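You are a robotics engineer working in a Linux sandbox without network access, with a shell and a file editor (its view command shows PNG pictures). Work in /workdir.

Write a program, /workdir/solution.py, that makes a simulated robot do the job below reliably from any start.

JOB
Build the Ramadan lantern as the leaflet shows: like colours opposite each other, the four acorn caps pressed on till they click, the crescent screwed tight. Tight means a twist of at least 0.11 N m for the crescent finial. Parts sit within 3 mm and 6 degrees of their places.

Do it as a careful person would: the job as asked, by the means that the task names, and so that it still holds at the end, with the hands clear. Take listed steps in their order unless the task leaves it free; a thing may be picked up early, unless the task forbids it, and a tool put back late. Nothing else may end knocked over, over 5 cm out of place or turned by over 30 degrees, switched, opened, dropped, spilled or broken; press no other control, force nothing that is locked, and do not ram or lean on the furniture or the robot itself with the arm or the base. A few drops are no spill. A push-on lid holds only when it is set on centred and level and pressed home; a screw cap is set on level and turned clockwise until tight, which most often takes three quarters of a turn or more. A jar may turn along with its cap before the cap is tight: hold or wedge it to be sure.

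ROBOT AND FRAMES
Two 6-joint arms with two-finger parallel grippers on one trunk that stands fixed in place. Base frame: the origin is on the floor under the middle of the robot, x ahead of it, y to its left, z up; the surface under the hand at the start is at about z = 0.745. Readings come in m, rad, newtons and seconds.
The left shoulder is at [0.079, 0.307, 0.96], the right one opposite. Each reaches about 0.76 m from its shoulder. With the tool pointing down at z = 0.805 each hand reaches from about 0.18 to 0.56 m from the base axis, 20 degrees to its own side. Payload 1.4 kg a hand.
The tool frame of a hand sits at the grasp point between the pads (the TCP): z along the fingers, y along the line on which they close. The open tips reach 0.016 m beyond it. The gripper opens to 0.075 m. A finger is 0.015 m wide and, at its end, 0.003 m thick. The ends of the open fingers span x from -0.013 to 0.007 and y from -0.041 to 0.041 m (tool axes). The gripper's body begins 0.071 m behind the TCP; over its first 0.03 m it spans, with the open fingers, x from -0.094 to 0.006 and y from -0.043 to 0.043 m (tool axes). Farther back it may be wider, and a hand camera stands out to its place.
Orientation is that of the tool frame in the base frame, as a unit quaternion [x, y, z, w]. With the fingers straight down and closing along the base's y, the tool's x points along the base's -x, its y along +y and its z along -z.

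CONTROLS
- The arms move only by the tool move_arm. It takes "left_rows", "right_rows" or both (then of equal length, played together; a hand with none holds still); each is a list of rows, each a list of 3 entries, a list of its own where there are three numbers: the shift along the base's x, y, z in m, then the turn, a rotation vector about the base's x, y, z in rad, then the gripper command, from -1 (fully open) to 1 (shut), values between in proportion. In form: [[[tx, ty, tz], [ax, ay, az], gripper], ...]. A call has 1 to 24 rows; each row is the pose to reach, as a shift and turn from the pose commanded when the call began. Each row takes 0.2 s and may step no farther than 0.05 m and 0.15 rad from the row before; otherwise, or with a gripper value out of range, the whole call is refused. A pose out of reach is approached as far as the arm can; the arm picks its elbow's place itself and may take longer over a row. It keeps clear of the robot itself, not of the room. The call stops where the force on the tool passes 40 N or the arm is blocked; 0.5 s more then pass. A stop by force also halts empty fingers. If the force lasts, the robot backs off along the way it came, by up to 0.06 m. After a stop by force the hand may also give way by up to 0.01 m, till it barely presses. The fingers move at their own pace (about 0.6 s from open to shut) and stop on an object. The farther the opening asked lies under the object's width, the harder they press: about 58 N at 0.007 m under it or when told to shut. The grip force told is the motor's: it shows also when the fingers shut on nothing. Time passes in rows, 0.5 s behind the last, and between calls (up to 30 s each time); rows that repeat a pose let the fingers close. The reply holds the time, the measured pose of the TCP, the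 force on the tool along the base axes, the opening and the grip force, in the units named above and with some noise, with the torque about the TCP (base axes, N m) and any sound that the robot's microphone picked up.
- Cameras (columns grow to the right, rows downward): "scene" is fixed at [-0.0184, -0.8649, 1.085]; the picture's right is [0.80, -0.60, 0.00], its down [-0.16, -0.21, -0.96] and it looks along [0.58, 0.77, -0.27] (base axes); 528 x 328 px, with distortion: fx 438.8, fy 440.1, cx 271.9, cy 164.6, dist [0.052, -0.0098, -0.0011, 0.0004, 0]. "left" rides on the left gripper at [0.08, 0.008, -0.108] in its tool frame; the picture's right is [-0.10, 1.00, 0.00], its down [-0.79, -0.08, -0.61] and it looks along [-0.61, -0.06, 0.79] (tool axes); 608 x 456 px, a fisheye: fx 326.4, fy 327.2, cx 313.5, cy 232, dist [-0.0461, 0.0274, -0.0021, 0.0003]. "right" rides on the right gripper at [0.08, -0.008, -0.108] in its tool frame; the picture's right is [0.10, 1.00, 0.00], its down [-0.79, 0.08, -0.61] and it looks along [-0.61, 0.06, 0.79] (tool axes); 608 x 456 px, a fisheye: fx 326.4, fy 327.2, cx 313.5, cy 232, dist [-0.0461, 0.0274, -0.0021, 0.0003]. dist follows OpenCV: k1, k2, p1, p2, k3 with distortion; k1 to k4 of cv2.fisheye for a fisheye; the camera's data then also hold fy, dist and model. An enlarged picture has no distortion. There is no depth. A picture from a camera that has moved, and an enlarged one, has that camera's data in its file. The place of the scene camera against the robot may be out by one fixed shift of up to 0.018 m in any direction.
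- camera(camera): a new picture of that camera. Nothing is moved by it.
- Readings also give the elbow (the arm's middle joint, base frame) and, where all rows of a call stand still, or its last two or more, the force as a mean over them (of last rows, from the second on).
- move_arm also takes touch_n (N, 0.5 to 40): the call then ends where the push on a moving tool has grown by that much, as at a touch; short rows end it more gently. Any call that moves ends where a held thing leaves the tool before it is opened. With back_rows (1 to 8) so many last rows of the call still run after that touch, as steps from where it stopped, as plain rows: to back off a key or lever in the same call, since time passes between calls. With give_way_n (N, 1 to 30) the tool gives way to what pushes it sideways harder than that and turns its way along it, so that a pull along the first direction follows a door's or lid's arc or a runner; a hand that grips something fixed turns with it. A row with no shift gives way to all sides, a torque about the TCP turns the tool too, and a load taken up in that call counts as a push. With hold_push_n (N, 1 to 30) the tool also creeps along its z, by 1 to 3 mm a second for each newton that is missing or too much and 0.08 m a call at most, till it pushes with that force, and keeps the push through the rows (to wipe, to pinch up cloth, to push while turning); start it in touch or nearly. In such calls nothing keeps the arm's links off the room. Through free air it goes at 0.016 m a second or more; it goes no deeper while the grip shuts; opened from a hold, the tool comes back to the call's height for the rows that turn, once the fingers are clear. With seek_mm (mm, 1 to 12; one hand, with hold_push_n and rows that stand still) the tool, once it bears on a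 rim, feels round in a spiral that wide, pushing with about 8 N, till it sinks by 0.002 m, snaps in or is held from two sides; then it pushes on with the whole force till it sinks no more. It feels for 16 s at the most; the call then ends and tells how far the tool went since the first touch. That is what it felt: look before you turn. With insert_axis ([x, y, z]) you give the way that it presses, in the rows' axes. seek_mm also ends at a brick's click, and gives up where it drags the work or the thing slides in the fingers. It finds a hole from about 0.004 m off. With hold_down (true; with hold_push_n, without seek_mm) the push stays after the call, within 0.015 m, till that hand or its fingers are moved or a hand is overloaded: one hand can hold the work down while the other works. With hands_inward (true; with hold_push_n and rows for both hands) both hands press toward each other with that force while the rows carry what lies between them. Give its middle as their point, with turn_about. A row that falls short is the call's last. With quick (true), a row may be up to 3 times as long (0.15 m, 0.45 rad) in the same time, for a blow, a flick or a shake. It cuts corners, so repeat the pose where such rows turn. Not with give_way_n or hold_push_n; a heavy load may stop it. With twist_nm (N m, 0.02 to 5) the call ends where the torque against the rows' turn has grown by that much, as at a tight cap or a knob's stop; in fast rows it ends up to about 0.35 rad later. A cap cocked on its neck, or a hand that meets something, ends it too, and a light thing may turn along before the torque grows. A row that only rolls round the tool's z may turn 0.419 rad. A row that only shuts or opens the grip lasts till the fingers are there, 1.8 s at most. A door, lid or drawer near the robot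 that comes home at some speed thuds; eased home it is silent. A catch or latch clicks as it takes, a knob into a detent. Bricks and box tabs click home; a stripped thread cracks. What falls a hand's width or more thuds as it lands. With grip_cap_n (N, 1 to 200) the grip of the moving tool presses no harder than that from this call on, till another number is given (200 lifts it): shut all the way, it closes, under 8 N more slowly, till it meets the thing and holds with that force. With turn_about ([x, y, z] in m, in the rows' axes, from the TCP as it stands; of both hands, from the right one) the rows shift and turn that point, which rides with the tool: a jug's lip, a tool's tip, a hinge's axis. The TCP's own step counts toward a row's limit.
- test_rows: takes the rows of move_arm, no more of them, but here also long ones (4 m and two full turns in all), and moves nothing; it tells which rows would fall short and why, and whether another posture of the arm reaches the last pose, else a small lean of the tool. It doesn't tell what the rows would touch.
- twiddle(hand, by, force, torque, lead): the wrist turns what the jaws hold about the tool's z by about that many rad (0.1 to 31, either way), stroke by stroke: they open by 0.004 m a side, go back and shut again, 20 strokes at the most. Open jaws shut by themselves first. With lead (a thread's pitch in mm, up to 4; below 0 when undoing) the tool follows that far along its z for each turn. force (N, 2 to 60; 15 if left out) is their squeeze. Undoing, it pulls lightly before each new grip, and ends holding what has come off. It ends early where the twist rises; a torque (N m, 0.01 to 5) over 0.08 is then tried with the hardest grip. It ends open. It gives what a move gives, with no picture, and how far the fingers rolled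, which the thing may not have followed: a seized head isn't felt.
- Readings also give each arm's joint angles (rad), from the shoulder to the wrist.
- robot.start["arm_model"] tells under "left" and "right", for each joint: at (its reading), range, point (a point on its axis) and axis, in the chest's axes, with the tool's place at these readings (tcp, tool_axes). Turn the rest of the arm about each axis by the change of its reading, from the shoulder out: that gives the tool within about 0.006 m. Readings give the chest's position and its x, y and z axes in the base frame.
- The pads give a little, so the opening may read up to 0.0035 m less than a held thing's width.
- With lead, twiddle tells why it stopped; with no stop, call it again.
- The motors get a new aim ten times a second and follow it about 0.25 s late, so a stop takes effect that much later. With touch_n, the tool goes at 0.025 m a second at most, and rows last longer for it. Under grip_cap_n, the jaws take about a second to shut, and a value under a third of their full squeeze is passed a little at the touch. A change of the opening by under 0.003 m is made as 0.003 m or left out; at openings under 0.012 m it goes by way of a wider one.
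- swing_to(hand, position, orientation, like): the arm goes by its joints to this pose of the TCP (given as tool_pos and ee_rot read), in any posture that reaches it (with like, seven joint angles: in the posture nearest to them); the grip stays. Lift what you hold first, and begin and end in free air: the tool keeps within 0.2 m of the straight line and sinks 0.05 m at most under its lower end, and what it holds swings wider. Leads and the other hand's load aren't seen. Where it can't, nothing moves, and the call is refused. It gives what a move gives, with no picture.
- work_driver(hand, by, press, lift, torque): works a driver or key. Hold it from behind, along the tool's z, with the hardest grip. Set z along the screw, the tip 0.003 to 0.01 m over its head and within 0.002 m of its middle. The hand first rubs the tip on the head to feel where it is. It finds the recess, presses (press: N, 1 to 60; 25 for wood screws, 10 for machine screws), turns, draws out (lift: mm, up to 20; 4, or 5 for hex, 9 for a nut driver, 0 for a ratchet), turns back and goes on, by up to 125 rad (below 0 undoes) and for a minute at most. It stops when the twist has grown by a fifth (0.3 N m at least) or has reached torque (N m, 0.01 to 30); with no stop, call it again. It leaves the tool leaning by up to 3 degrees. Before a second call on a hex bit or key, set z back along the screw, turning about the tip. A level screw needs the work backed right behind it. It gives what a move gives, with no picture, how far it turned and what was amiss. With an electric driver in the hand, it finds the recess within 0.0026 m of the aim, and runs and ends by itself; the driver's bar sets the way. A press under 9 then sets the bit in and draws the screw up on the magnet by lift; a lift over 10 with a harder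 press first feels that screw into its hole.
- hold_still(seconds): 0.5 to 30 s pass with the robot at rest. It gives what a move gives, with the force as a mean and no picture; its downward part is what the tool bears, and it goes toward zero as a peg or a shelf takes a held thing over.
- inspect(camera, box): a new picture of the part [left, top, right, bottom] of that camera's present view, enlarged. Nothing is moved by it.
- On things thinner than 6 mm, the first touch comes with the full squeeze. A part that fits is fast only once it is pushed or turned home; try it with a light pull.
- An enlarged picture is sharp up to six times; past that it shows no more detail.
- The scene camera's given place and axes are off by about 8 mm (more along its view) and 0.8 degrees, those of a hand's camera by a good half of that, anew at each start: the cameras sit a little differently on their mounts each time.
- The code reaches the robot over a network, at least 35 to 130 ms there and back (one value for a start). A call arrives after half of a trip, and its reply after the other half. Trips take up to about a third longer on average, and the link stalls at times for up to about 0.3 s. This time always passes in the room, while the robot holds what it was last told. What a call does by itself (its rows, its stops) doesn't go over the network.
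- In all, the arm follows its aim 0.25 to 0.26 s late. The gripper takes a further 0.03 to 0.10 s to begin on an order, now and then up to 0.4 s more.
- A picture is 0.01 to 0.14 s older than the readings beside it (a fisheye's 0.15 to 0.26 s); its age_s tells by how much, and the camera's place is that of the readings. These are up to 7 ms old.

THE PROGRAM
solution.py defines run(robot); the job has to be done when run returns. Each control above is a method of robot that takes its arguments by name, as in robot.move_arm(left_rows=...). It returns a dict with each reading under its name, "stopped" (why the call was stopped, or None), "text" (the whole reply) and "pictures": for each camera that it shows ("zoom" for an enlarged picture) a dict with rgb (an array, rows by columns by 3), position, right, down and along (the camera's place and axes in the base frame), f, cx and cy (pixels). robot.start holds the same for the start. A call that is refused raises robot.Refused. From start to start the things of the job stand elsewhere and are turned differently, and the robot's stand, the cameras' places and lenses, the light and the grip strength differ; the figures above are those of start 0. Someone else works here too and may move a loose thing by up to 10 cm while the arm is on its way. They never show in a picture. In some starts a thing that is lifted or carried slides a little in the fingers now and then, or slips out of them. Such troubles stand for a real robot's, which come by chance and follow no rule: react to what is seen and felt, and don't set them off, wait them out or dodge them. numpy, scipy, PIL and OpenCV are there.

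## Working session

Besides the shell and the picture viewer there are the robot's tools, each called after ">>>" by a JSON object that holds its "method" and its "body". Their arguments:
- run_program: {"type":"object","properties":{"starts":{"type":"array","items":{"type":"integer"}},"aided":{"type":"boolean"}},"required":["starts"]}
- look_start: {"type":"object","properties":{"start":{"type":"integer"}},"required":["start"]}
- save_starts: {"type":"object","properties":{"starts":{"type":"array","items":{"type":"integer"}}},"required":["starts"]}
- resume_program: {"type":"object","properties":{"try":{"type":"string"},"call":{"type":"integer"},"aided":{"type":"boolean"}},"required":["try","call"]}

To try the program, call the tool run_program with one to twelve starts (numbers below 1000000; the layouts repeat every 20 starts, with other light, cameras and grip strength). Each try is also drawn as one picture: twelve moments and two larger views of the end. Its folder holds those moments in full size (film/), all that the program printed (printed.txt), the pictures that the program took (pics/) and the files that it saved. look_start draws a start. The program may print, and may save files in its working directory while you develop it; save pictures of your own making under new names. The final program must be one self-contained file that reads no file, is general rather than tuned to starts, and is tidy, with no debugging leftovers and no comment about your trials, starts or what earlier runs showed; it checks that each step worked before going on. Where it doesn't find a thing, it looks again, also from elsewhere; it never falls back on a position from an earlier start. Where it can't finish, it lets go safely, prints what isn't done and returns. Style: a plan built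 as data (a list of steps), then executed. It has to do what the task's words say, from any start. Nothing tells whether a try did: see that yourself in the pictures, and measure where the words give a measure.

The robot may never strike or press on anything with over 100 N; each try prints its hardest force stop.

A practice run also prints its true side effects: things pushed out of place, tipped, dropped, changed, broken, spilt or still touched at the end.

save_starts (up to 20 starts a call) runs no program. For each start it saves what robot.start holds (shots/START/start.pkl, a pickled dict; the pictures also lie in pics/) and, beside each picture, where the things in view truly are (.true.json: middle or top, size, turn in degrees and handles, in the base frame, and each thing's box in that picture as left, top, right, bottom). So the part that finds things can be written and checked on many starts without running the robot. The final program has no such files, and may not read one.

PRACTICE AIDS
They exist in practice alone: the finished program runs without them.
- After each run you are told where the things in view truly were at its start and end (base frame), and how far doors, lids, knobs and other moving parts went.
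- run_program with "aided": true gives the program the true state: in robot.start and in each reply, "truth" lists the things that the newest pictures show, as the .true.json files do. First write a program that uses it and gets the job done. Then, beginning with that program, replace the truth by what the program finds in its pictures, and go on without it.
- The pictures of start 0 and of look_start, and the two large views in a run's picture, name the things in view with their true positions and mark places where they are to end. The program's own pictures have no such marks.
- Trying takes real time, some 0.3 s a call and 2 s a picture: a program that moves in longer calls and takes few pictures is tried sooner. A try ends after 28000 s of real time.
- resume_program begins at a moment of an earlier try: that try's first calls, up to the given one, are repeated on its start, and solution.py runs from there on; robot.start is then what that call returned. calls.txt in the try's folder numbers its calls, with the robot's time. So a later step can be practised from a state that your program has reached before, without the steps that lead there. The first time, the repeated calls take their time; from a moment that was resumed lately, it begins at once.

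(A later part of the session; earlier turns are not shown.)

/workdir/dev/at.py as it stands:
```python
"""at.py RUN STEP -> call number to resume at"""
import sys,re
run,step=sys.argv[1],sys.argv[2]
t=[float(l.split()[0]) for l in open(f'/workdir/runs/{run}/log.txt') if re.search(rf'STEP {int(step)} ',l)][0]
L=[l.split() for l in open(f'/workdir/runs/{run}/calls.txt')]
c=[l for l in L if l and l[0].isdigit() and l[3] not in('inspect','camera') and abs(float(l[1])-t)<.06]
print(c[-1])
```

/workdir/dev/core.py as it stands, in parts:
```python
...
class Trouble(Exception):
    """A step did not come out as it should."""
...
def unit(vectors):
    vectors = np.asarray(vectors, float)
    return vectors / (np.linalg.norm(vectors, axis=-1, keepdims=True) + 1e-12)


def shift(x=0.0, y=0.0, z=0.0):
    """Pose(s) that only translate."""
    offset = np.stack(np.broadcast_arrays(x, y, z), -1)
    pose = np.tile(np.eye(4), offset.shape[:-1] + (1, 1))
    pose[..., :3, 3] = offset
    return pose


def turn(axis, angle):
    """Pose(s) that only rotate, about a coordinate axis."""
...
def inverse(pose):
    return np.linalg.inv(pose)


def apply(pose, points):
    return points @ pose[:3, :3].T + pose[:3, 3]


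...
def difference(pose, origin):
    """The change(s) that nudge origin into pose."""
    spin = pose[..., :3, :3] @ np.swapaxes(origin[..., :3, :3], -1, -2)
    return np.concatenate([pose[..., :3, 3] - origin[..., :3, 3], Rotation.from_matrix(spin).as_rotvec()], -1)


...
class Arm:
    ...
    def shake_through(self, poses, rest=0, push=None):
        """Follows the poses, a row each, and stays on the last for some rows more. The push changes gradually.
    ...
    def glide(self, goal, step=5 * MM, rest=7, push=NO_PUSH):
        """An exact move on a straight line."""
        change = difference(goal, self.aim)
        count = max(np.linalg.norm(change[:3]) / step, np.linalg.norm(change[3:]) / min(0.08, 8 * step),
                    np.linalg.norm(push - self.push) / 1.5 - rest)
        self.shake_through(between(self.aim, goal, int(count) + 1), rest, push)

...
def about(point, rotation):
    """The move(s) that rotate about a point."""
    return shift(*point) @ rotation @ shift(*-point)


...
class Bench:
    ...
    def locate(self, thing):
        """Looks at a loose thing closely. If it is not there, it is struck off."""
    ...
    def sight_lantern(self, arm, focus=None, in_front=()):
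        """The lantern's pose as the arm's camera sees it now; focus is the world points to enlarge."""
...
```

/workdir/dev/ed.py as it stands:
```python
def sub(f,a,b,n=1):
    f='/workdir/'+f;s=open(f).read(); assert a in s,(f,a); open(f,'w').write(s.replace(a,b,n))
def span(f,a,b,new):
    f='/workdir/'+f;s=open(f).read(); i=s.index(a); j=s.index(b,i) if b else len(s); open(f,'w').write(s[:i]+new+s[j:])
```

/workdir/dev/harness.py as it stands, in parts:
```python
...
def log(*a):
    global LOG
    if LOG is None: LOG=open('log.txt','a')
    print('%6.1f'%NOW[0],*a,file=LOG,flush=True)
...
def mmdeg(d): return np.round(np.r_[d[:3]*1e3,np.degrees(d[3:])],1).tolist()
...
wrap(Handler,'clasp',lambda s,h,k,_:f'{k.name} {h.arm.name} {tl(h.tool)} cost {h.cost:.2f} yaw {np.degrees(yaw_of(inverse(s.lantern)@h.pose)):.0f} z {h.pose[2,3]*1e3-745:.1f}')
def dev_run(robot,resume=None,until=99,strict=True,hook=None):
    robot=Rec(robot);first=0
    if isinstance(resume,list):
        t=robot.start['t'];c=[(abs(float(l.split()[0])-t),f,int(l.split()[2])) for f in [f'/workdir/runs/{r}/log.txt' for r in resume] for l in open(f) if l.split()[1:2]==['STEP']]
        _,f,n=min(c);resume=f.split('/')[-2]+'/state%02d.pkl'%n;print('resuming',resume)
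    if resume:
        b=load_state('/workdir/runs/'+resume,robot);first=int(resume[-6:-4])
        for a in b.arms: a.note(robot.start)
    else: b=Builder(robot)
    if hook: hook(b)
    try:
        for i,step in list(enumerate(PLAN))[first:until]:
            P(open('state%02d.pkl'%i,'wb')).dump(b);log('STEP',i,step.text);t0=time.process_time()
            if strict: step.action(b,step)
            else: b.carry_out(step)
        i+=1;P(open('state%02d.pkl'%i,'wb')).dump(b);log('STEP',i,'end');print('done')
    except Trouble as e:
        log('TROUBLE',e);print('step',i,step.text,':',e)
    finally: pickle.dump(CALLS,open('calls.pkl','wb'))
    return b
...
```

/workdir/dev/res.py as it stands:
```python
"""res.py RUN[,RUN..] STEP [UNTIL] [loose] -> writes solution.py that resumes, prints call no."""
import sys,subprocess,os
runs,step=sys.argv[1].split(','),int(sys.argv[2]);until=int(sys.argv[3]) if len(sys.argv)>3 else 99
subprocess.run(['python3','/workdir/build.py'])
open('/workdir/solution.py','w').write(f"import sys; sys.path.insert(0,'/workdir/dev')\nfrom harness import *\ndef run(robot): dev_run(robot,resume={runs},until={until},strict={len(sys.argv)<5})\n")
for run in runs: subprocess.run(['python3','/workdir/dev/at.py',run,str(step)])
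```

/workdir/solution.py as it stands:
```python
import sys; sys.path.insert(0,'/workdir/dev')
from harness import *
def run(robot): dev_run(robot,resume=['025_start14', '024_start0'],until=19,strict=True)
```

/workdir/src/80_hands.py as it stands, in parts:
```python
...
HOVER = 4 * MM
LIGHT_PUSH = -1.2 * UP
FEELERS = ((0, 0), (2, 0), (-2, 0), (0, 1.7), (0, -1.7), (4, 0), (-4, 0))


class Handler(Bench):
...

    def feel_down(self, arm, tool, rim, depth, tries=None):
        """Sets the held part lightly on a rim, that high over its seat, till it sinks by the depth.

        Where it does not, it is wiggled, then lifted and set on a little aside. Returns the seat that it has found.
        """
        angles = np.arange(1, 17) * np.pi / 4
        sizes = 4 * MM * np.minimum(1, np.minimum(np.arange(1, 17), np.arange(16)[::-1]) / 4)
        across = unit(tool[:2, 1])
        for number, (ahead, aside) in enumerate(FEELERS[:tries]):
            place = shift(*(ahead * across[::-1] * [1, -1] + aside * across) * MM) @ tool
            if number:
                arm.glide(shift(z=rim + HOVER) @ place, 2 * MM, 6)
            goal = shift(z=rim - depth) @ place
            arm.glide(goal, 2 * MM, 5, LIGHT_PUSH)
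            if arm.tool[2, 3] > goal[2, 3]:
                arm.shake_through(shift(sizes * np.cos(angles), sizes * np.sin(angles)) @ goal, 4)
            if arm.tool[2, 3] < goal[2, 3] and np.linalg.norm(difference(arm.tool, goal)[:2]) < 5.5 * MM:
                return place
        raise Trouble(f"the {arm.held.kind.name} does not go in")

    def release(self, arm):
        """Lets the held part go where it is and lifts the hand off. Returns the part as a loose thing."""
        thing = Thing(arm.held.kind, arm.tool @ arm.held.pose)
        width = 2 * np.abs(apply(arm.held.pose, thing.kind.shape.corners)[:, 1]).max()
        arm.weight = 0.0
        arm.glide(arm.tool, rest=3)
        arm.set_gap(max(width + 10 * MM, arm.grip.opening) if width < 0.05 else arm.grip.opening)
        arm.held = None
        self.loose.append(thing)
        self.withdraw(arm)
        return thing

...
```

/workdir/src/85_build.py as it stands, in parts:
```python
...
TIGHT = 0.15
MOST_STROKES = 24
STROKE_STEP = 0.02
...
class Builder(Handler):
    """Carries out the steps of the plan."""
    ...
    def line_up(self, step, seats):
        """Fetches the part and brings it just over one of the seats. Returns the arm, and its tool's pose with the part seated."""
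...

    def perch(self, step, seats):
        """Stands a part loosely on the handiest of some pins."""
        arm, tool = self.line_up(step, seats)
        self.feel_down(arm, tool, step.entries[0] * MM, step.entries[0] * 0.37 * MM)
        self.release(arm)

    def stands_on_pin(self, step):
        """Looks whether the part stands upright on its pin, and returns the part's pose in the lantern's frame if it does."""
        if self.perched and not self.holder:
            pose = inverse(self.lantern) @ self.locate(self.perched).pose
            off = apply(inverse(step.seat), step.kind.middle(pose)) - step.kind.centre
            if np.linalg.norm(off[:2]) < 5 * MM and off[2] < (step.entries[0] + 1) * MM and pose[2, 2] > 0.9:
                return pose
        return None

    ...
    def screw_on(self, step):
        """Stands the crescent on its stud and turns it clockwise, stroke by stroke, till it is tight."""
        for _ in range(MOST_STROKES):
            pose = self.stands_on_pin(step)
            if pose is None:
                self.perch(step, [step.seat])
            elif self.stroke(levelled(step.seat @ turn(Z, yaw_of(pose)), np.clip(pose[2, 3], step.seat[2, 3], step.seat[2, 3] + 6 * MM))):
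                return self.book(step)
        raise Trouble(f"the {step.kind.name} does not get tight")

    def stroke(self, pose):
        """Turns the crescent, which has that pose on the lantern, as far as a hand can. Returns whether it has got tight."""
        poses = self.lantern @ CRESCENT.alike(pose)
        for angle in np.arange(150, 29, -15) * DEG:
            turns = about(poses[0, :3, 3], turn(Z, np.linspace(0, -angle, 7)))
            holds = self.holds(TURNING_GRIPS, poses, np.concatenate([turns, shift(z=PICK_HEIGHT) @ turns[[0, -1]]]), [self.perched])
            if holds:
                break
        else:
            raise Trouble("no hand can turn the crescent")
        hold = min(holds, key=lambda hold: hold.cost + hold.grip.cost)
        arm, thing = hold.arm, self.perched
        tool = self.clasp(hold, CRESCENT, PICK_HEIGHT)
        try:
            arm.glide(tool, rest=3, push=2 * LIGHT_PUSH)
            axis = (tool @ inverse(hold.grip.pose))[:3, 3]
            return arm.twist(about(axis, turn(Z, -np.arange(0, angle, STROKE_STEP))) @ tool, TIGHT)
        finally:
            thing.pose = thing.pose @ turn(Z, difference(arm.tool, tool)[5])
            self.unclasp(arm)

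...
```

View /tmp/m.png

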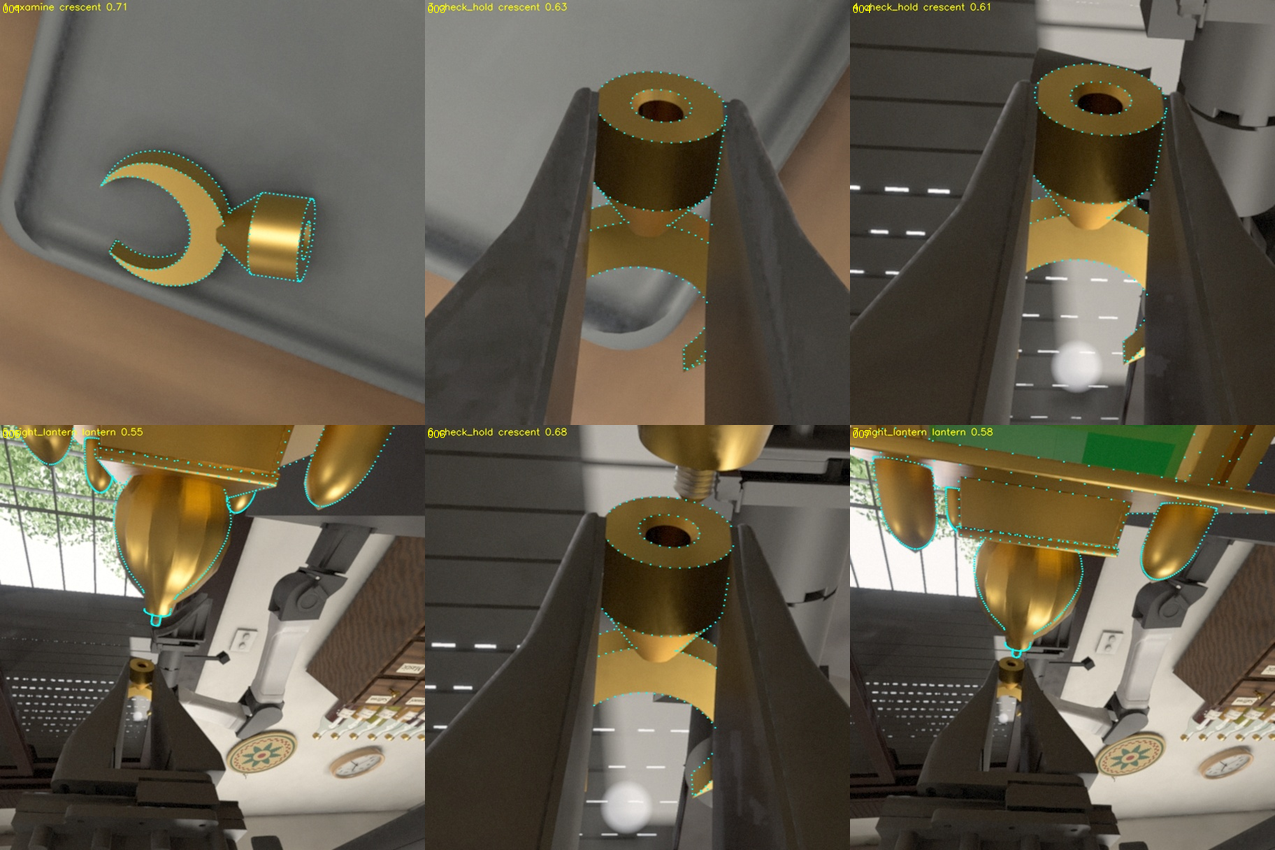

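```bash
cd /workdir && PYTHONPATH=dev python3 - <<'E'
from ed import *
span('src/80_hands.py','    def feel_down','    def release','''    def feelers(self, tool):
        """A pose of the tool, and then poses a little aside of it."""
        across = unit(tool[:2, 1])
        return [shift(*(ahead * across[::-1] * [1, -1] + aside * across) * MM) @ tool for ahead, aside in FEELERS]

    def feel_down(self, arm, tool, rim, depth, tries=None):
        """Sets the held part lightly on a rim, that high over its seat, till it sinks by the depth.

        Where it does not, it is wiggled, then lifted and set on a little aside. Returns the seat that it has found.
        """
        for number, place in enumerate(self.feelers(tool)[:tries]):
            if number:
                arm.glide(shift(z=rim + HOVER) @ place, 2 * MM, 6)
            goal = shift(z=rim - depth) @ place
            arm.glide(goal, 2 * MM, 5, LIGHT_PUSH)
            if arm.tool[2, 3] > goal[2, 3]:
                arm.shake_through(WIGGLE @ goal, 4)
            if arm.tool[2, 3] < goal[2, 3] and np.linalg.norm(difference(arm.tool, goal)[:2]) < 5.5 * MM:
                return place
        raise Trouble(f"the {arm.held.kind.name} does not go in")

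''')
sub('src/80_hands.py','''(4, 0), (-4, 0))
''','''(4, 0), (-4, 0))
WIGGLE = np.array([turn(Z, k * np.pi / 4) @ shift(min(4, k, 16 - k) * MM) @ turn(Z, -k * np.pi / 4) for k in range(1, 17)])
''')
f='src/85_build.py'
sub(f,'''    def perch(self, step, seats):
        """Stands a part loosely on the handiest of some pins."""
        arm, tool = self.line_up(step, seats)
        self.feel_down(arm, tool, step.entries[0] * MM, step.entries[0] * 0.37 * MM)''','''    def perch(self, step, seats):
        """Stands a cap loosely on the handiest of some rods."""
        arm, tool = self.line_up(step, seats)
        self.feel_down(arm, tool, step.entries[0] * MM, 3.5 * MM)''')
sub(f,'''                self.perch(step, [step.seat])
            elif self.stroke''','''                self.start_thread(step)
            elif self.stroke''')
sub(f,'''    def stroke(self, pose):''','''    def start_thread(self, step):
        """Sets the crescent on its stud with a wiggle and a little turn, till a light pull shows that the thread has caught."""
        arm, tool = self.line_up(step, [step.seat])
        for place in self.feelers(tool):
            arm.glide(shift(z=step.entries[0] * MM + HOVER) @ place, 2 * MM, 4)
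            goal = shift(z=(step.entries[0] - 3) * MM) @ place
            arm.glide(goal, 2 * MM, 5, LIGHT_PUSH)
            turns = about(apply(goal, arm.held.pose[:3, 3]), turn(Z, np.linspace(0, -8 * DEG, len(WIGGLE))))
            arm.shake_through(WIGGLE @ turns @ goal, 4)
            rest = arm.tool
            arm.glide(shift(z=rest[2, 3] + 6 * MM - goal[2, 3]) @ arm.aim, 2 * MM, 6)
            if arm.tool[2, 3] < rest[2, 3] + 3 * MM:
                arm.glide(rest, 2 * MM, 5, LIGHT_PUSH)
                return self.release(arm)
        raise Trouble(f"the {step.kind.name} does not catch on its thread")

    def stroke(self, pose):''')
E
export OMP_NUM_THREADS=1 OPENBLAS_NUM_THREADS=1; python3 dev/res.py 025_start14,024_start0 18 19
```

```text
['663', '1406.5', 's', 'move_arm']
['697', '1469.4', 's', 'move_arm']
```

>>> {"method": "resume_program", "body": {"try": "025_start14", "call": 663}}

```text
start 14: the program ran to its end; ended at 1794 s after 141 calls; force stops 0; side effects: none; picture: runs/027_start14/film.png
truly, at the start (base frame, m): brass lantern base middle [0.424, 0.096, 0.805], turned -91.0 degrees; grooved pillar middle [0.299, 0.257, 0.797], turned -90.0 degrees; grooved pillar middle [0.363, 0.257, 0.797], turned -90.0 degrees; grooved pillar middle [0.427, 0.257, 0.797], turned -90.0 degrees; grooved pillar middle [0.491, 0.257, 0.797], turned -90.0 degrees; red glass pane middle [0.335, 0.457, 0.794], turned -90.0 degrees; green glass pane middle [0.335, 0.352, 0.794], turned -90.0 degrees; green glass pane middle [0.455, 0.457, 0.794], turned -90.0 degrees; red glass pane middle [0.455, 0.352, 0.794], turned -90.0 degrees; candle holder middle [0.342, -0.119, 0.759], turned 35.0 degrees; battery candle middle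 [0.337, -0.184, 0.781], turned -53.0 degrees; lantern top plate middle [0.45, -0.114, 0.758], turned 178.0 degrees; lantern dome middle [0.46, -0.248, 0.786], turned -88.0 degrees; acorn cap middle [0.399, -0.234, 0.757], turned 44.0 degrees; acorn cap middle [0.414, -0.309, 0.757], turned -107.0 degrees; acorn cap middle [0.561, -0.329, 0.752], turned 1.0 degrees
truly, at the end (base frame, m): brass lantern base middle [0.375, 0.044, 0.805], turned -85.0 degrees; grooved pillar middle [0.331, 0.081, 0.804], turned 5.0 degrees; grooved pillar middle [0.411, 0.088, 0.804], turned -85.0 degrees; grooved pillar middle [0.418, 0.008, 0.804], turned -84.0 degrees; grooved pillar middle [0.338, 0.001, 0.804], turned -175.0 degrees; green glass pane middle [0.379, 0.005, 0.806], turned -175.0 degrees; green glass pane middle [0.372, 0.084, 0.806], turned -175.0 degrees; red glass pane middle [0.335, 0.042, 0.806], turned 95.0 degrees; lantern top plate middle [0.375, 0.045, 0.86], turned -85.0 degrees; lantern dome middle [0.376, 0.044, 0.896], turned -85.0 degrees; acorn cap middle [0.411, 0.088, 0.865], turned -31.0 degrees; acorn cap middle [0.418, 0.008, 0.865], turned -119.0 degrees; acorn cap middle [0.339, 0.001, 0.865], turned -117.0 degrees; acorn cap middle [0.331, 0.081, 0.865], turned -64.0 degrees; crescent finial middle [0.376, 0.044, 0.951], turned -18.0 degrees; pane tray middle [0.394, 0.367, 0.758], turned -90.0 degrees
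resuming 025_start14/state18.pkl
step 18 screw the crescent onto the dome : something is in the fingers' way
```

```bash
cd /workdir && cut -c1-260 runs/027_start14/log.txt | sed 's/  */ /g; s/, /,/g; s/\.0\([],]\)/\1/g' | awk '/start_thread/{f=1} f' | grep -Ev "set_gap|withdraw|settle|sight_lantern" | cut -c1-200
```

```text
1451.2 start_thread n6 off [-0.7,0,0,-0.1,0.1,-0] z 195.1 F [0.2,-0.7,-2.7] w 16.0 
1453.8 start_thread n10 off [-0.6,-1,1.1,0.1,-0.1,0.3] z 189.2 F [-3,-1,1.9] w 15.7 
1458.7 start_thread n21 off [0.7,-1.5,1.1,0.1,-0.5,0] z 189.2 F [-2.8,-1,0.9] w 15.7 
1461.5 start_thread n11 off [1.6,-1.8,-5.3,-0.5,0.5,-0.8] z 189.7 F [-1.2,0.4,-1.9] w 15.7 
1464.1 start_thread n10 off [-0.4,0.1,0.4,0,0,-0] z 189.6 F [-0.7,-0.6,1.7] w 15.7 
1465.7 release n5 off [-1.2,0.9,-0,0.1,-0.1,0.2] z 189.5 F [0.2,1,-1.6] w 15.7 
1476.3 fit008 examine crescent q0.78 n270 s1.3 [-1.9,-0.8,-1.3,-0.3,0.8,-2.1] far-0.00
1476.3 fit009 examine crescent q0.78 n270 s0.5 [-1.9,-0.8,-1.4,-0.3,0.8,-2.1] 
1476.3 > clasp crescent left tilt 40 head -5 cost 0.70 yaw -10 z 183.7
1487.7 reach_down n15 off [0.7,-0.8,0.1,-0,-0.1,-0.1] z 219.5 F [-0.1,0.3,-0.6] w 18.2 
1490.5 stroke n5 off [0.2,-2,0.8,-0.1,-0.3,0] z 220.2 F [0.4,0,3.1] w 3.9 M [-0.08,0.05,-0.03] 
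1514.6 twist n92 off [-2.2,-2.9,0.2,-0.5,0.5,-0.3] z 219.7 F [-5.9,1,-0.5] w 3.9 M [-0.01,0.04,0.07] 
1515.4 relax n1 off [-0.8,-1.2,0.6,-0.1,0.1,-0.1] z 219.4 F [0,-2.1,0.4] w 3.9 M [0.01,0.02,0] 
1521.3 fit011 examine crescent q0.77 n260 s1.2 [0.9,1.9,-1.4,0.5,-0,0.4] far+0.00
1521.3 fit012 examine crescent q0.77 n260 s0.6 [0.9,1.9,-1.5,0.5,-0,0.4] 
1521.3 > clasp crescent right tilt 50 head 71 cost 0.60 yaw 65 z 182.3
1538.2 reach_down n15 off [1.1,0.9,-0.2,-0.1,-0.3,0.1] z 216.5 F [-4.7,-2.6,-2.1] w 17.9 
1541.0 stroke n5 off [1.5,-0.3,2,0.2,0,-0.1] z 218.7 F [0.3,1.5,2.4] w 3.9 M [-0.06,0.1,-0.01] 
1564.9 twist n79 off [1.1,0.4,1.7,0.3,0,0.4] z 218.4 F [-1.2,-6.1,0.7] w 3.9 M [0.01,-0.06,0.07] 
1565.7 relax n1 off [1,-0.7,1.1,0.1,-0.1,-0.1] z 217.6 F [-1,-2.7,-1.3] w 3.9 M [0,-0.06,-0.03] 
1575.0 fit014 examine crescent q0.75 n272 s1.1 [-0.2,-1.3,1.6,0.2,0.7,-1.1] far-0.00
1575.0 fit015 examine crescent q0.75 n272 s0.5 [-0.2,-1.3,1.6,0.2,0.7,-1.1] 
1575.0 > clasp crescent left tilt 40 head -19 cost 0.65 yaw -24 z 183.8
1585.5 reach_down n15 off [-0.6,-0.8,0.8,0,0.1,-0.2] z 220.9 F [2.1,-1.2,1] w 17.9 
1588.3 stroke n5 off [-1,-1,0.7,-0.1,-0.2,0.1] z 220.8 F [1.1,-0.1,3.3] w 3.9 M [-0.05,-0.01,-0.05] 
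1610.2 twist n79 off [-0.8,-1.2,0.8,-0.1,0.1,0.3] z 221.0 F [-5.1,1.3,0.1] w 3.9 M [-0.11,0,0.06] 
1611.0 relax n1 off [-0.8,-1.2,0.6,-0.1,-0,-0] z 220.6 F [0.9,-0.3,1.2] w 3.9 M [-0.06,0.02,-0.04] 
1616.1 fit017 examine crescent q0.81 n263 s1.0 [0.7,1.5,-1.2,0.2,-0.7,0.5] far-0.00
1616.1 fit018 examine crescent q0.81 n263 s0.5 [0.7,1.5,-1.2,0.2,-0.7,0.5] 
1616.1 > clasp crescent right tilt 40 head 72 cost 0.69 yaw 67 z 182.6
1632.1 reach_down n15 off [1.4,-0.8,-0.6,-0.1,-0.2,-0] z 218.4 F [3.8,2.3,0.7] w 17.9 
1635.3 stroke n5 off [1.6,-1.1,0.2,0,-0.2,-0.3] z 219.2 F [0.3,-0.1,2.4] w 3.9 M [-0.01,0.06,-0.04] 
1657.5 twist n79 off [2.5,-1.8,0.3,0.2,0,0] z 219.4 F [-1.6,-6.6,-0.3] w 3.9 M [0.02,-0.13,0.03] 
1658.3 relax n1 off [1.2,-0.8,0.3,-0.2,-0.1,-0.2] z 217.9 F [-0.3,-0.1,-0.4] w 3.9 M [0.04,-0.05,-0.01] 
1667.7 fit020 examine crescent q0.78 n279 s1.8 [1.9,-0.3,-1.7,-0.1,1.9,0.1] far-0.00
1667.7 fit021 examine crescent q0.78 n278 s1.0 [2.4,-0.4,-2.3,-0,2.1,0.2] 
1667.7 > clasp crescent left tilt 30 head -17 cost 0.65 yaw -22 z 181.0
1677.6 reach_down n15 off [0.6,-1.8,0.3,-0.2,-0.1,-0.2] z 218.1 F [0.1,-0.2,0.6] w 17.9 
1680.0 reach_down n9 off [0.5,-1.9,0.2,-0.2,-0.1,-0.1] z 218.1 F [-1.1,0.4,-0.9] w 17.9 
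1682.4 reach_down n9 off [-0.1,-1.3,0,-0.1,0,-0.2] z 217.9 F [0.3,-0.9,-0.2] w 17.9 
1685.2 stroke n5 off [-0.6,-1.6,0.3,-0.1,-0.1,-0.3] z 218.2 F [1,-0.8,2.2] w 4.2 M [0.01,-0.03,0] 
1705.5 twist n79 off [-0.7,-2.4,0.5,-0.5,-0.2,0.1] z 218.4 F [-3.3,0.4,-0.3] w 4.2 M [0,0.02,0.03] 
1706.3 relax n1 off [-0.2,-0.6,0.1,0,0.2,-0] z 217.5 F [0.5,0.8,0.1] w 4.2 M [-0.03,-0.03,0.02] 
1711.2 fit023 examine crescent q0.81 n265 s1.7 [-2,0.2,1,0.1,-1.8,-0.5] far+0.00
1711.2 fit024 examine crescent q0.81 n265 s0.7 [-2,0.2,1,0.1,-1.8,-0.5] 
1711.2 > clasp crescent right tilt 40 head 73 cost 0.65 yaw 68 z 181.9
1727.1 reach_down n15 off [1.8,0.7,0.6,0.2,-0.2,-0] z 218.9 F [2.8,2,1.4] w 17.9 
1729.5 reach_down n9 off [0.8,1,0.4,0,-0.2,0.1] z 218.7 F [-0.9,-1.7,-1.4] w 17.9 
1732.3 stroke n5 off [0.1,1.2,1.1,0.3,-0.1,-0] z 219.5 F [2.3,1,3.1] w 3.9 M [-0.04,0.11,-0.01] 
1754.5 twist n79 off [2.7,-3,1.2,-0.1,-0.2,-0.3] z 219.5 F [-1.9,-7.8,0.2] w 3.9 M [0.11,-0.09,0.05] 
1755.3 relax n1 off [2.5,-2.4,0.4,-0,-0.1,-0.4] z 218.2 F [-2.9,-2.6,0.4] w 3.9 M [0.12,-0.05,0] 
1766.3 fit026 examine crescent q0.78 n273 s1.0 [-0.8,-1.6,0.9,-0.7,-0.1,0.3] far-0.00
1766.3 fit027 examine crescent q0.78 n273 s0.4 [-0.8,-1.6,0.9,-0.7,-0.1,0.3] 
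1769.5 fit028 examine crescent q0.81 n274 s1.4 [1.9,2,0.3,0,0,0.2] far-0.00
1769.5 fit029 examine crescent q0.81 n274 s0.7 [1.9,2,0.3,0,0,0.2] 
1769.5 > grasp crescent right at [0.375 0.048 0.95 ] tilt 80 head 74 cost 1.00
1777.2 fit030 grasp crescent q0.62 n273 s3.4 [0.5,1.2,1.8,0.2,-0.4,-0.3] far+0.02
1789.1 reach_down n12 off [-0.9,-1.6,-5.6,-0.8,1.1,-0.2] z 187.3 F [0.1,-0.1,-1.6] w 30.0 
1791.5 reach_down n9 off [-0.6,-1.6,-4.3,-0.6,0.8,-0.2] z 188.6 F [-0.5,-1.1,0.6] w 30.0 
1793.9 reach_down n9 off [-0.2,-1.6,-3.1,-0.4,0.7,-0.3] z 189.8 F [-2,-0.2,0.2] w 30.0 
1793.9 TROUBLE something is in the fingers' way
```

```bash
cd /workdir && PYTHONPATH=dev python3 - <<'E'
from ed import *
f='src/85_build.py'
sub(f,'''            pose = inverse(self.lantern) @ self.locate(self.perched).pose
''','''            fit = self.locate(self.perched)
            pose = inverse(self.sight_lantern(self.active)[0]) @ fit.pose
''')
sub(f,'MOST_STROKES = 24','MOST_STROKES = 30')
sub('dev/harness.py',"def dev_run(","""_sp=Builder.stands_on_pin
def sp(s,step):
    r=_sp(s,step)
    if r is not None: log(' > on pin',mmdeg(difference(r,step.seat)))
    return r
Builder.stands_on_pin=sp
def dev_run(""")
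E
export OMP_NUM_THREADS=1 OPENBLAS_NUM_THREADS=1; python3 dev/res.py 025_start14,024_start0 18 19
```

```text
['663', '1406.5', 's', 'move_arm']
['697', '1469.4', 's', 'move_arm']
```

>>> {"method": "resume_program", "body": {"try": "025_start14", "call": 663}}

```text
start 14: the program ran to its end; ended at 2718 s after 463 calls; force stops 0; side effects: none; picture: runs/028_start14/film.png
truly, at the start (base frame, m): brass lantern base middle [0.424, 0.096, 0.805], turned -91.0 degrees; grooved pillar middle [0.299, 0.257, 0.797], turned -90.0 degrees; grooved pillar middle [0.363, 0.257, 0.797], turned -90.0 degrees; grooved pillar middle [0.427, 0.257, 0.797], turned -90.0 degrees; grooved pillar middle [0.491, 0.257, 0.797], turned -90.0 degrees; red glass pane middle [0.335, 0.457, 0.794], turned -90.0 degrees; green glass pane middle [0.335, 0.352, 0.794], turned -90.0 degrees; green glass pane middle [0.455, 0.457, 0.794], turned -90.0 degrees; red glass pane middle [0.455, 0.352, 0.794], turned -90.0 degrees; candle holder middle [0.342, -0.119, 0.759], turned 35.0 degrees; battery candle middle [0.337, -0.184, 0.781], turned -53.0 degrees; lantern top plate middle [0.45, -0.114, 0.758], turned 178.0 degrees; lantern dome middle [0.46, -0.248, 0.786], turned -88.0 degrees; acorn cap middle [0.399, -0.234, 0.757], turned 44.0 degrees; acorn cap middle [0.414, -0.309, 0.757], turned -107.0 degrees; acorn cap middle [0.561, -0.329, 0.752], turned 1.0 degrees
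truly, at the end (base frame, m): brass lantern base middle [0.375, 0.044, 0.805], turned -85.0 degrees; grooved pillar middle [0.331, 0.081, 0.804], turned 5.0 degrees; grooved pillar middle [0.411, 0.088, 0.804], turned -85.0 degrees; grooved pillar middle [0.338, 0.001, 0.804], turned -175.0 degrees; green glass pane middle [0.372, 0.084, 0.806], turned -175.0 degrees; red glass pane middle [0.335, 0.042, 0.806], turned 95.0 degrees; lantern top plate middle [0.375, 0.045, 0.86], turned -86.0 degrees; lantern dome middle [0.375, 0.045, 0.897], turned -87.0 degrees; acorn cap middle [0.411, 0.088, 0.865], turned -31.0 degrees; acorn cap middle [0.418, 0.008, 0.865], turned -119.0 degrees; acorn cap middle [0.339, 0.001, 0.865], turned -117.0 degrees; acorn cap middle [0.331, 0.081, 0.865], turned -64.0 degrees; crescent finial middle [0.375, 0.045, 0.948], turned -178.0 degrees; pane tray middle [0.394, 0.367, 0.758], turned -90.0 degrees; festive lantern leaflet middle [0.67, 0.003, 0.878], turned -95.0 degrees; fittings tray middle [0.388, -0.205, 0.751], turned -88.0 degrees
resuming 025_start14/state18.pkl
done
```

```bash
cd /workdir && cut -c1-360 runs/028_start14/log.txt | sed 's/  */ /g; s/, /,/g; s/\.0\([],]\)/\1/g' | awk '/start_thread/{f=1} f' | grep -E "on pin|clasp|twist|!|SAID" | cut -c1-130 | sed 's/ F \[[^]]*\]//; s/clasp crescent//; s/cost [0-9.]*//' ; grep '!' runs/028_start14/log.txt | tail -2; tail -8 runs/028_start14/log.txt
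```

```text
1480.0 > on pin [-0.7,-1.7,4.1,-0.2,0.2,-8.8]
1480.0 >  left tilt 30 head -4  yaw -9 z 183.0
1523.3 twist n92 off [-1.8,-1.8,0.9,-0.3,0.3,0.1] z 220.3 w 3.9 M [-0.08,0.06,0.07] 
1529.6 > on pin [-0.4,-0.6,2.9,-0.2,0.1,-112.9]
1529.6 >  right tilt 40 head 72  yaw 67 z 181.8
1575.7 twist n79 off [1.8,-0.8,2.4,0.4,-0.2,0.1] z 219.9 w 3.9 M [0.05,-0.06,0.08] 
1585.7 > on pin [-0.1,-0,4.2,1,-0.6,157.8]
1585.7 >  left tilt 30 head -17  yaw -22 z 183.1
1630.3 twist n79 off [0.2,-0.3,-0.3,-0.4,0.3,0.1] z 220.0 w 3.9 M [-0.05,-0.08,0.11] 
1636.1 > on pin [0.1,-0.4,3.5,0.6,-0.5,68.1]
1636.1 >  right tilt 40 head 73  yaw 68 z 182.4
1682.6 twist n79 off [0.7,-0.6,0.1,0,0.2,-0.3] z 218.9 w 3.9 M [0.13,-0.09,0.08] 
1692.7 > on pin [1.3,-0.5,1.3,0.3,1.9,-21.4]
1692.7 >  left tilt 30 head -16  yaw -21 z 180.2
1730.9 twist n79 off [0.3,-0.7,1.2,-0.6,-0,0.5] z 218.0 w 4.2 M [-0.08,0.02,0.07] 
1736.6 > on pin [0.5,-0,2.7,0.8,0.4,-110.7]
1736.6 >  right tilt 40 head 74  yaw 69 z 181.6
1779.8 twist n79 off [1.9,-1.3,0.7,0.2,0,-0.1] z 218.5 w 3.9 M [0.01,-0.02,0.11] 
1789.9 > on pin [0.7,0,3.2,0.4,-0.5,160.3]
1789.9 >  left tilt 30 head -14  yaw -20 z 182.1
1827.4 twist n79 off [0.3,-0.5,-0.6,-0.1,0.1,0.1] z 218.4 w 4.2 M [-0.06,-0.03,0.08] 
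1833.7 > on pin [0,-0.5,2.4,0.6,-0.9,70.8]
1833.7 >  right tilt 40 head 76  yaw 71 z 181.3
1884.0 twist n79 off [2.7,-4.7,1.2,-0.6,-0.2,-0.2] z 220.1 w 3.9 M [0.12,-0.03,0.06] 
1894.9 > on pin [1.5,-2.6,3.1,0,-0.1,-18.2]
1894.9 >  left tilt 30 head -13  yaw -18 z 182.0
1934.5 twist n79 off [0.1,-0.5,-0.4,0.2,0,0.2] z 218.5 w 4.2 M [-0.04,-0.04,0.06] 
1941.0 > on pin [0.8,-0.1,2,1.4,0.5,-108.1]
1941.0 >  right tilt 40 head 77  yaw 72 z 180.9
1984.2 twist n79 off [0.6,-1.2,1.6,0,0.2,0.3] z 218.1 w 3.9 M [0.06,-0.13,0.02] 
1995.0 > on pin [0.7,-0.2,2.7,0.1,0,163.3]
1995.0 >  left tilt 30 head -12  yaw -17 z 181.6
2032.1 twist n79 off [-0.5,-2,-1,-0.1,0.1,0.4] z 218.0 w 4.2 M [-0.08,0.02,0.1] 
2038.5 > on pin [0.3,-0.2,2.2,0.6,-0.3,73.9]
2038.5 >  right tilt 40 head 79  yaw 74 z 181.1
2088.2 twist n79 off [0.4,-0.7,0,0.2,-0.1,0.3] z 216.7 w 3.9 M [-0.02,0.07,0.1] 
2099.1 > on pin [0.5,0.3,2.4,0.1,-0.2,-14.9]
2099.1 >  left tilt 40 head -10  yaw -15 z 181.3
2145.5 twist n92 off [-0.9,-1.6,0.8,-0.5,0.2,0.1] z 219.0 w 3.9 M [-0.12,0.09,0.07] 
2151.6 > on pin [0.1,-0.1,0.9,0.6,0.6,-119.9]
2151.6 >  right tilt 60 head 65  yaw 60 z 179.8
2197.8 twist n79 off [1.8,-0.3,1.2,0.3,0,-0.2] z 215.6 w 3.9 M [-0.04,-0.06,0.08] 
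2208.6 > on pin [-0,0.1,2.1,0.8,-1.1,152]
2208.6 >  left tilt 40 head -23  yaw -28 z 181.0
2245.6 twist n79 off [-0.1,-0.6,-1.6,-0.1,-0.1,0] z 216.0 w 3.9 M [0,-0.02,0.07] 
2251.8 > on pin [0,0.1,1.1,0.4,-0.9,62]
2251.8 >  right tilt 60 head 67  yaw 62 z 180.0
2300.8 twist n79 off [1.3,-0.3,1,0.2,0.2,0] z 215.6 w 3.9 M [-0.01,-0.09,0.06] 
2311.6 > on pin [0.6,-0.5,1.3,-0,-0,-26.1]
2311.6 >  left tilt 30 head -21  yaw -26 z 180.2
2348.5 twist n79 off [0.4,-0.5,0.7,-0.1,-0.5,0.2] z 218.0 w 4.2 M [-0.02,-0.03,0.12] 
2354.2 > on pin [0.3,0.3,1.1,0.7,0.5,-114.9]
2354.2 >  right tilt 50 head 70  yaw 65 z 180.0
2405.4 twist n79 off [1.8,-0.3,1.5,0.1,-0.1,-0.1] z 217.1 w 3.9 M [0.04,-0.1,0.04] 
2415.7 > on pin [1.1,-0,2.6,0.3,-0.5,155.8]
2415.7 >  left tilt 30 head -19  yaw -24 z 181.5
2453.2 twist n79 off [0.1,-1,-0.2,0.2,0.2,0.1] z 218.6 w 3.9 M [-0.07,-0.1,0.08] 
2459.9 > on pin [0.8,-0.1,0.5,0.5,-0.3,66]
2459.9 >  right tilt 50 head 71  yaw 66 z 179.4
2507.8 twist n79 off [0.6,0.7,0.5,0,-0,0.1] z 215.4 w 3.9 M [-0.02,-0.09,0.03] 
2518.8 > on pin [0.5,-0.6,0.3,0.3,0.2,-23.3]
2518.8 >  left tilt 30 head -18  yaw -23 z 179.2
2558.8 twist n79 off [-0.2,-1.3,-0.6,-0,-0.1,0.1] z 215.3 w 4.2 M [-0.05,-0.09,0.05] 
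2565.4 > on pin [0.6,-0.3,0.2,0.1,0.3,-113.2]
2565.4 >  right tilt 40 head 72  yaw 67 z 179.1
2610.1 twist n79 off [1,-0.7,0.2,0.1,0.1,-0] z 215.6 w 3.9 M [-0.03,-0.1,0.1] 
2620.4 > on pin [0.7,-0,0.6,0.1,0.1,157.7]
2620.4 >  left tilt 30 head -17  yaw -22 z 179.5
2659.9 twist n79 off [0,-0.9,1,-0,-0.5,0.2] z 217.2 w 3.9 M [-0.08,-0.03,0.08] 
2666.6 > on pin [0.7,-0.5,-0,0.5,-0.3,68.2]
2666.6 >  right tilt 40 head 73  yaw 68 z 178.9
2713.4 ! move_arm stopped in row 19 (right hand): the torque grew by the amount asked; the commanded pose is now the measured one 
2713.4 twist n79 off [0,0,0,0,0,0] z 213.8 w 4.2 M [0.02,-0.05,0.08] 
2713.4   ! move_arm stopped in row 19 (right hand): the torque grew by the amount asked; the commanded pose is now the measured one {'stopped in row 19 (right hand)': 'the torque grew by the amount asked; the commanded pose is now the measured one'}
2687.3      set_gap     n2  off [-0.4, 0.3, -1.2, -0.0, 0.2, -0.1] z 213.2 F [2.7, 1.1, 1.8] w 4.2  
2688.9      stroke      n5  off [-0.1, -0.2, -0.2, 0.1, 0.2, 0.0] z 214.2 F [-1.3, -0.7, 0.3] w 4.2 M [0.12, -0.03, -0.02] 
2713.4   ! move_arm stopped in row 19 (right hand): the torque grew by the amount asked; the commanded pose is now the measured one {'stopped in row 19 (right hand)': 'the torque grew by the amount asked; the commanded pose is now the measured one'}
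2713.4      twist       n79 off [0.0, 0.0, 0.0, 0.0, 0.0, 0.0] z 213.8 F [2.0, 2.1, 3.0] w 4.2 M [0.02, -0.05, 0.08] 
2714.2      relax       n1  off [-0.0, -0.0, -0.1, -0.0, 0.0, -0.0] z 213.7 F [0.6, 1.0, 1.3] w 4.2 M [0.05, -0.04, 0.13] 
2715.2      set_gap     n1  off [-0.4, 0.3, 0.1, -0.0, -0.1, 0.1] z 213.9 F [1.5, 2.4, 1.7] w 18.2  
2717.6      withdraw    n9  off [-2.2, 0.7, -3.3, 0.3, 0.3, -0.1] z 255.5 F [0.5, -0.2, -0.1] w 18.2  
2717.6 STEP 19 end
```

```bash
cd /workdir
grep -E " 2713\.| 2688\." runs/028_start14/calls.txt; cat > solution.py <<'E'
import numpy as np
from scipy.spatial.transform import Rotation as R
def run(robot):
    r=robot.start;R0=R.from_quat(r['right_ee_rot'])
    def yaw(r): return np.degrees((R.from_quat(r['right_ee_rot'])*R0.inv()).as_rotvec()[2])
    def go(step,n,thr):
        nonlocal r
        off=(R.from_quat(r['right_ee_rot']).as_matrix()[:,2]*.014).tolist()
        r=robot.move_arm(right_rows=[[[0,0,-.004*min(1,(k+1)/3)],[0,0,step*(k+1)],1] for k in range(n)],twist_nm=thr,turn_about=off)
        print('step %+.3f thr %.2f -> yaw %.1f Mz %.2f'%(step,thr,yaw(r),r['right_moment'][2]),(r['stopped'] or 'ran through')[:18],r.get('heard',''),'z %.4f'%r['right_tool_pos'][2])
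        return r['stopped']
    go(-.005,24,.11);go(-.005,24,.11)
    for thr in (.06,.11,.15,.2,.3):
        if not go(.006,24,thr): break
    for thr in (.11,.15,.2,.3,.45,.6,.8,1.1):
        for _ in range(2):
            if go(-.012,24,thr): break
        else: break
    robot.move_arm(right_rows=[[[0,0,0],[0,0,0],.5]]*2)
    robot.move_arm(right_rows=[[[0,0,.01*k],[0,0,0],.5] for k in range(1,6)])
E
```

```text
1120 2688.9 s move_arm
1123 2713.4 s move_arm
```

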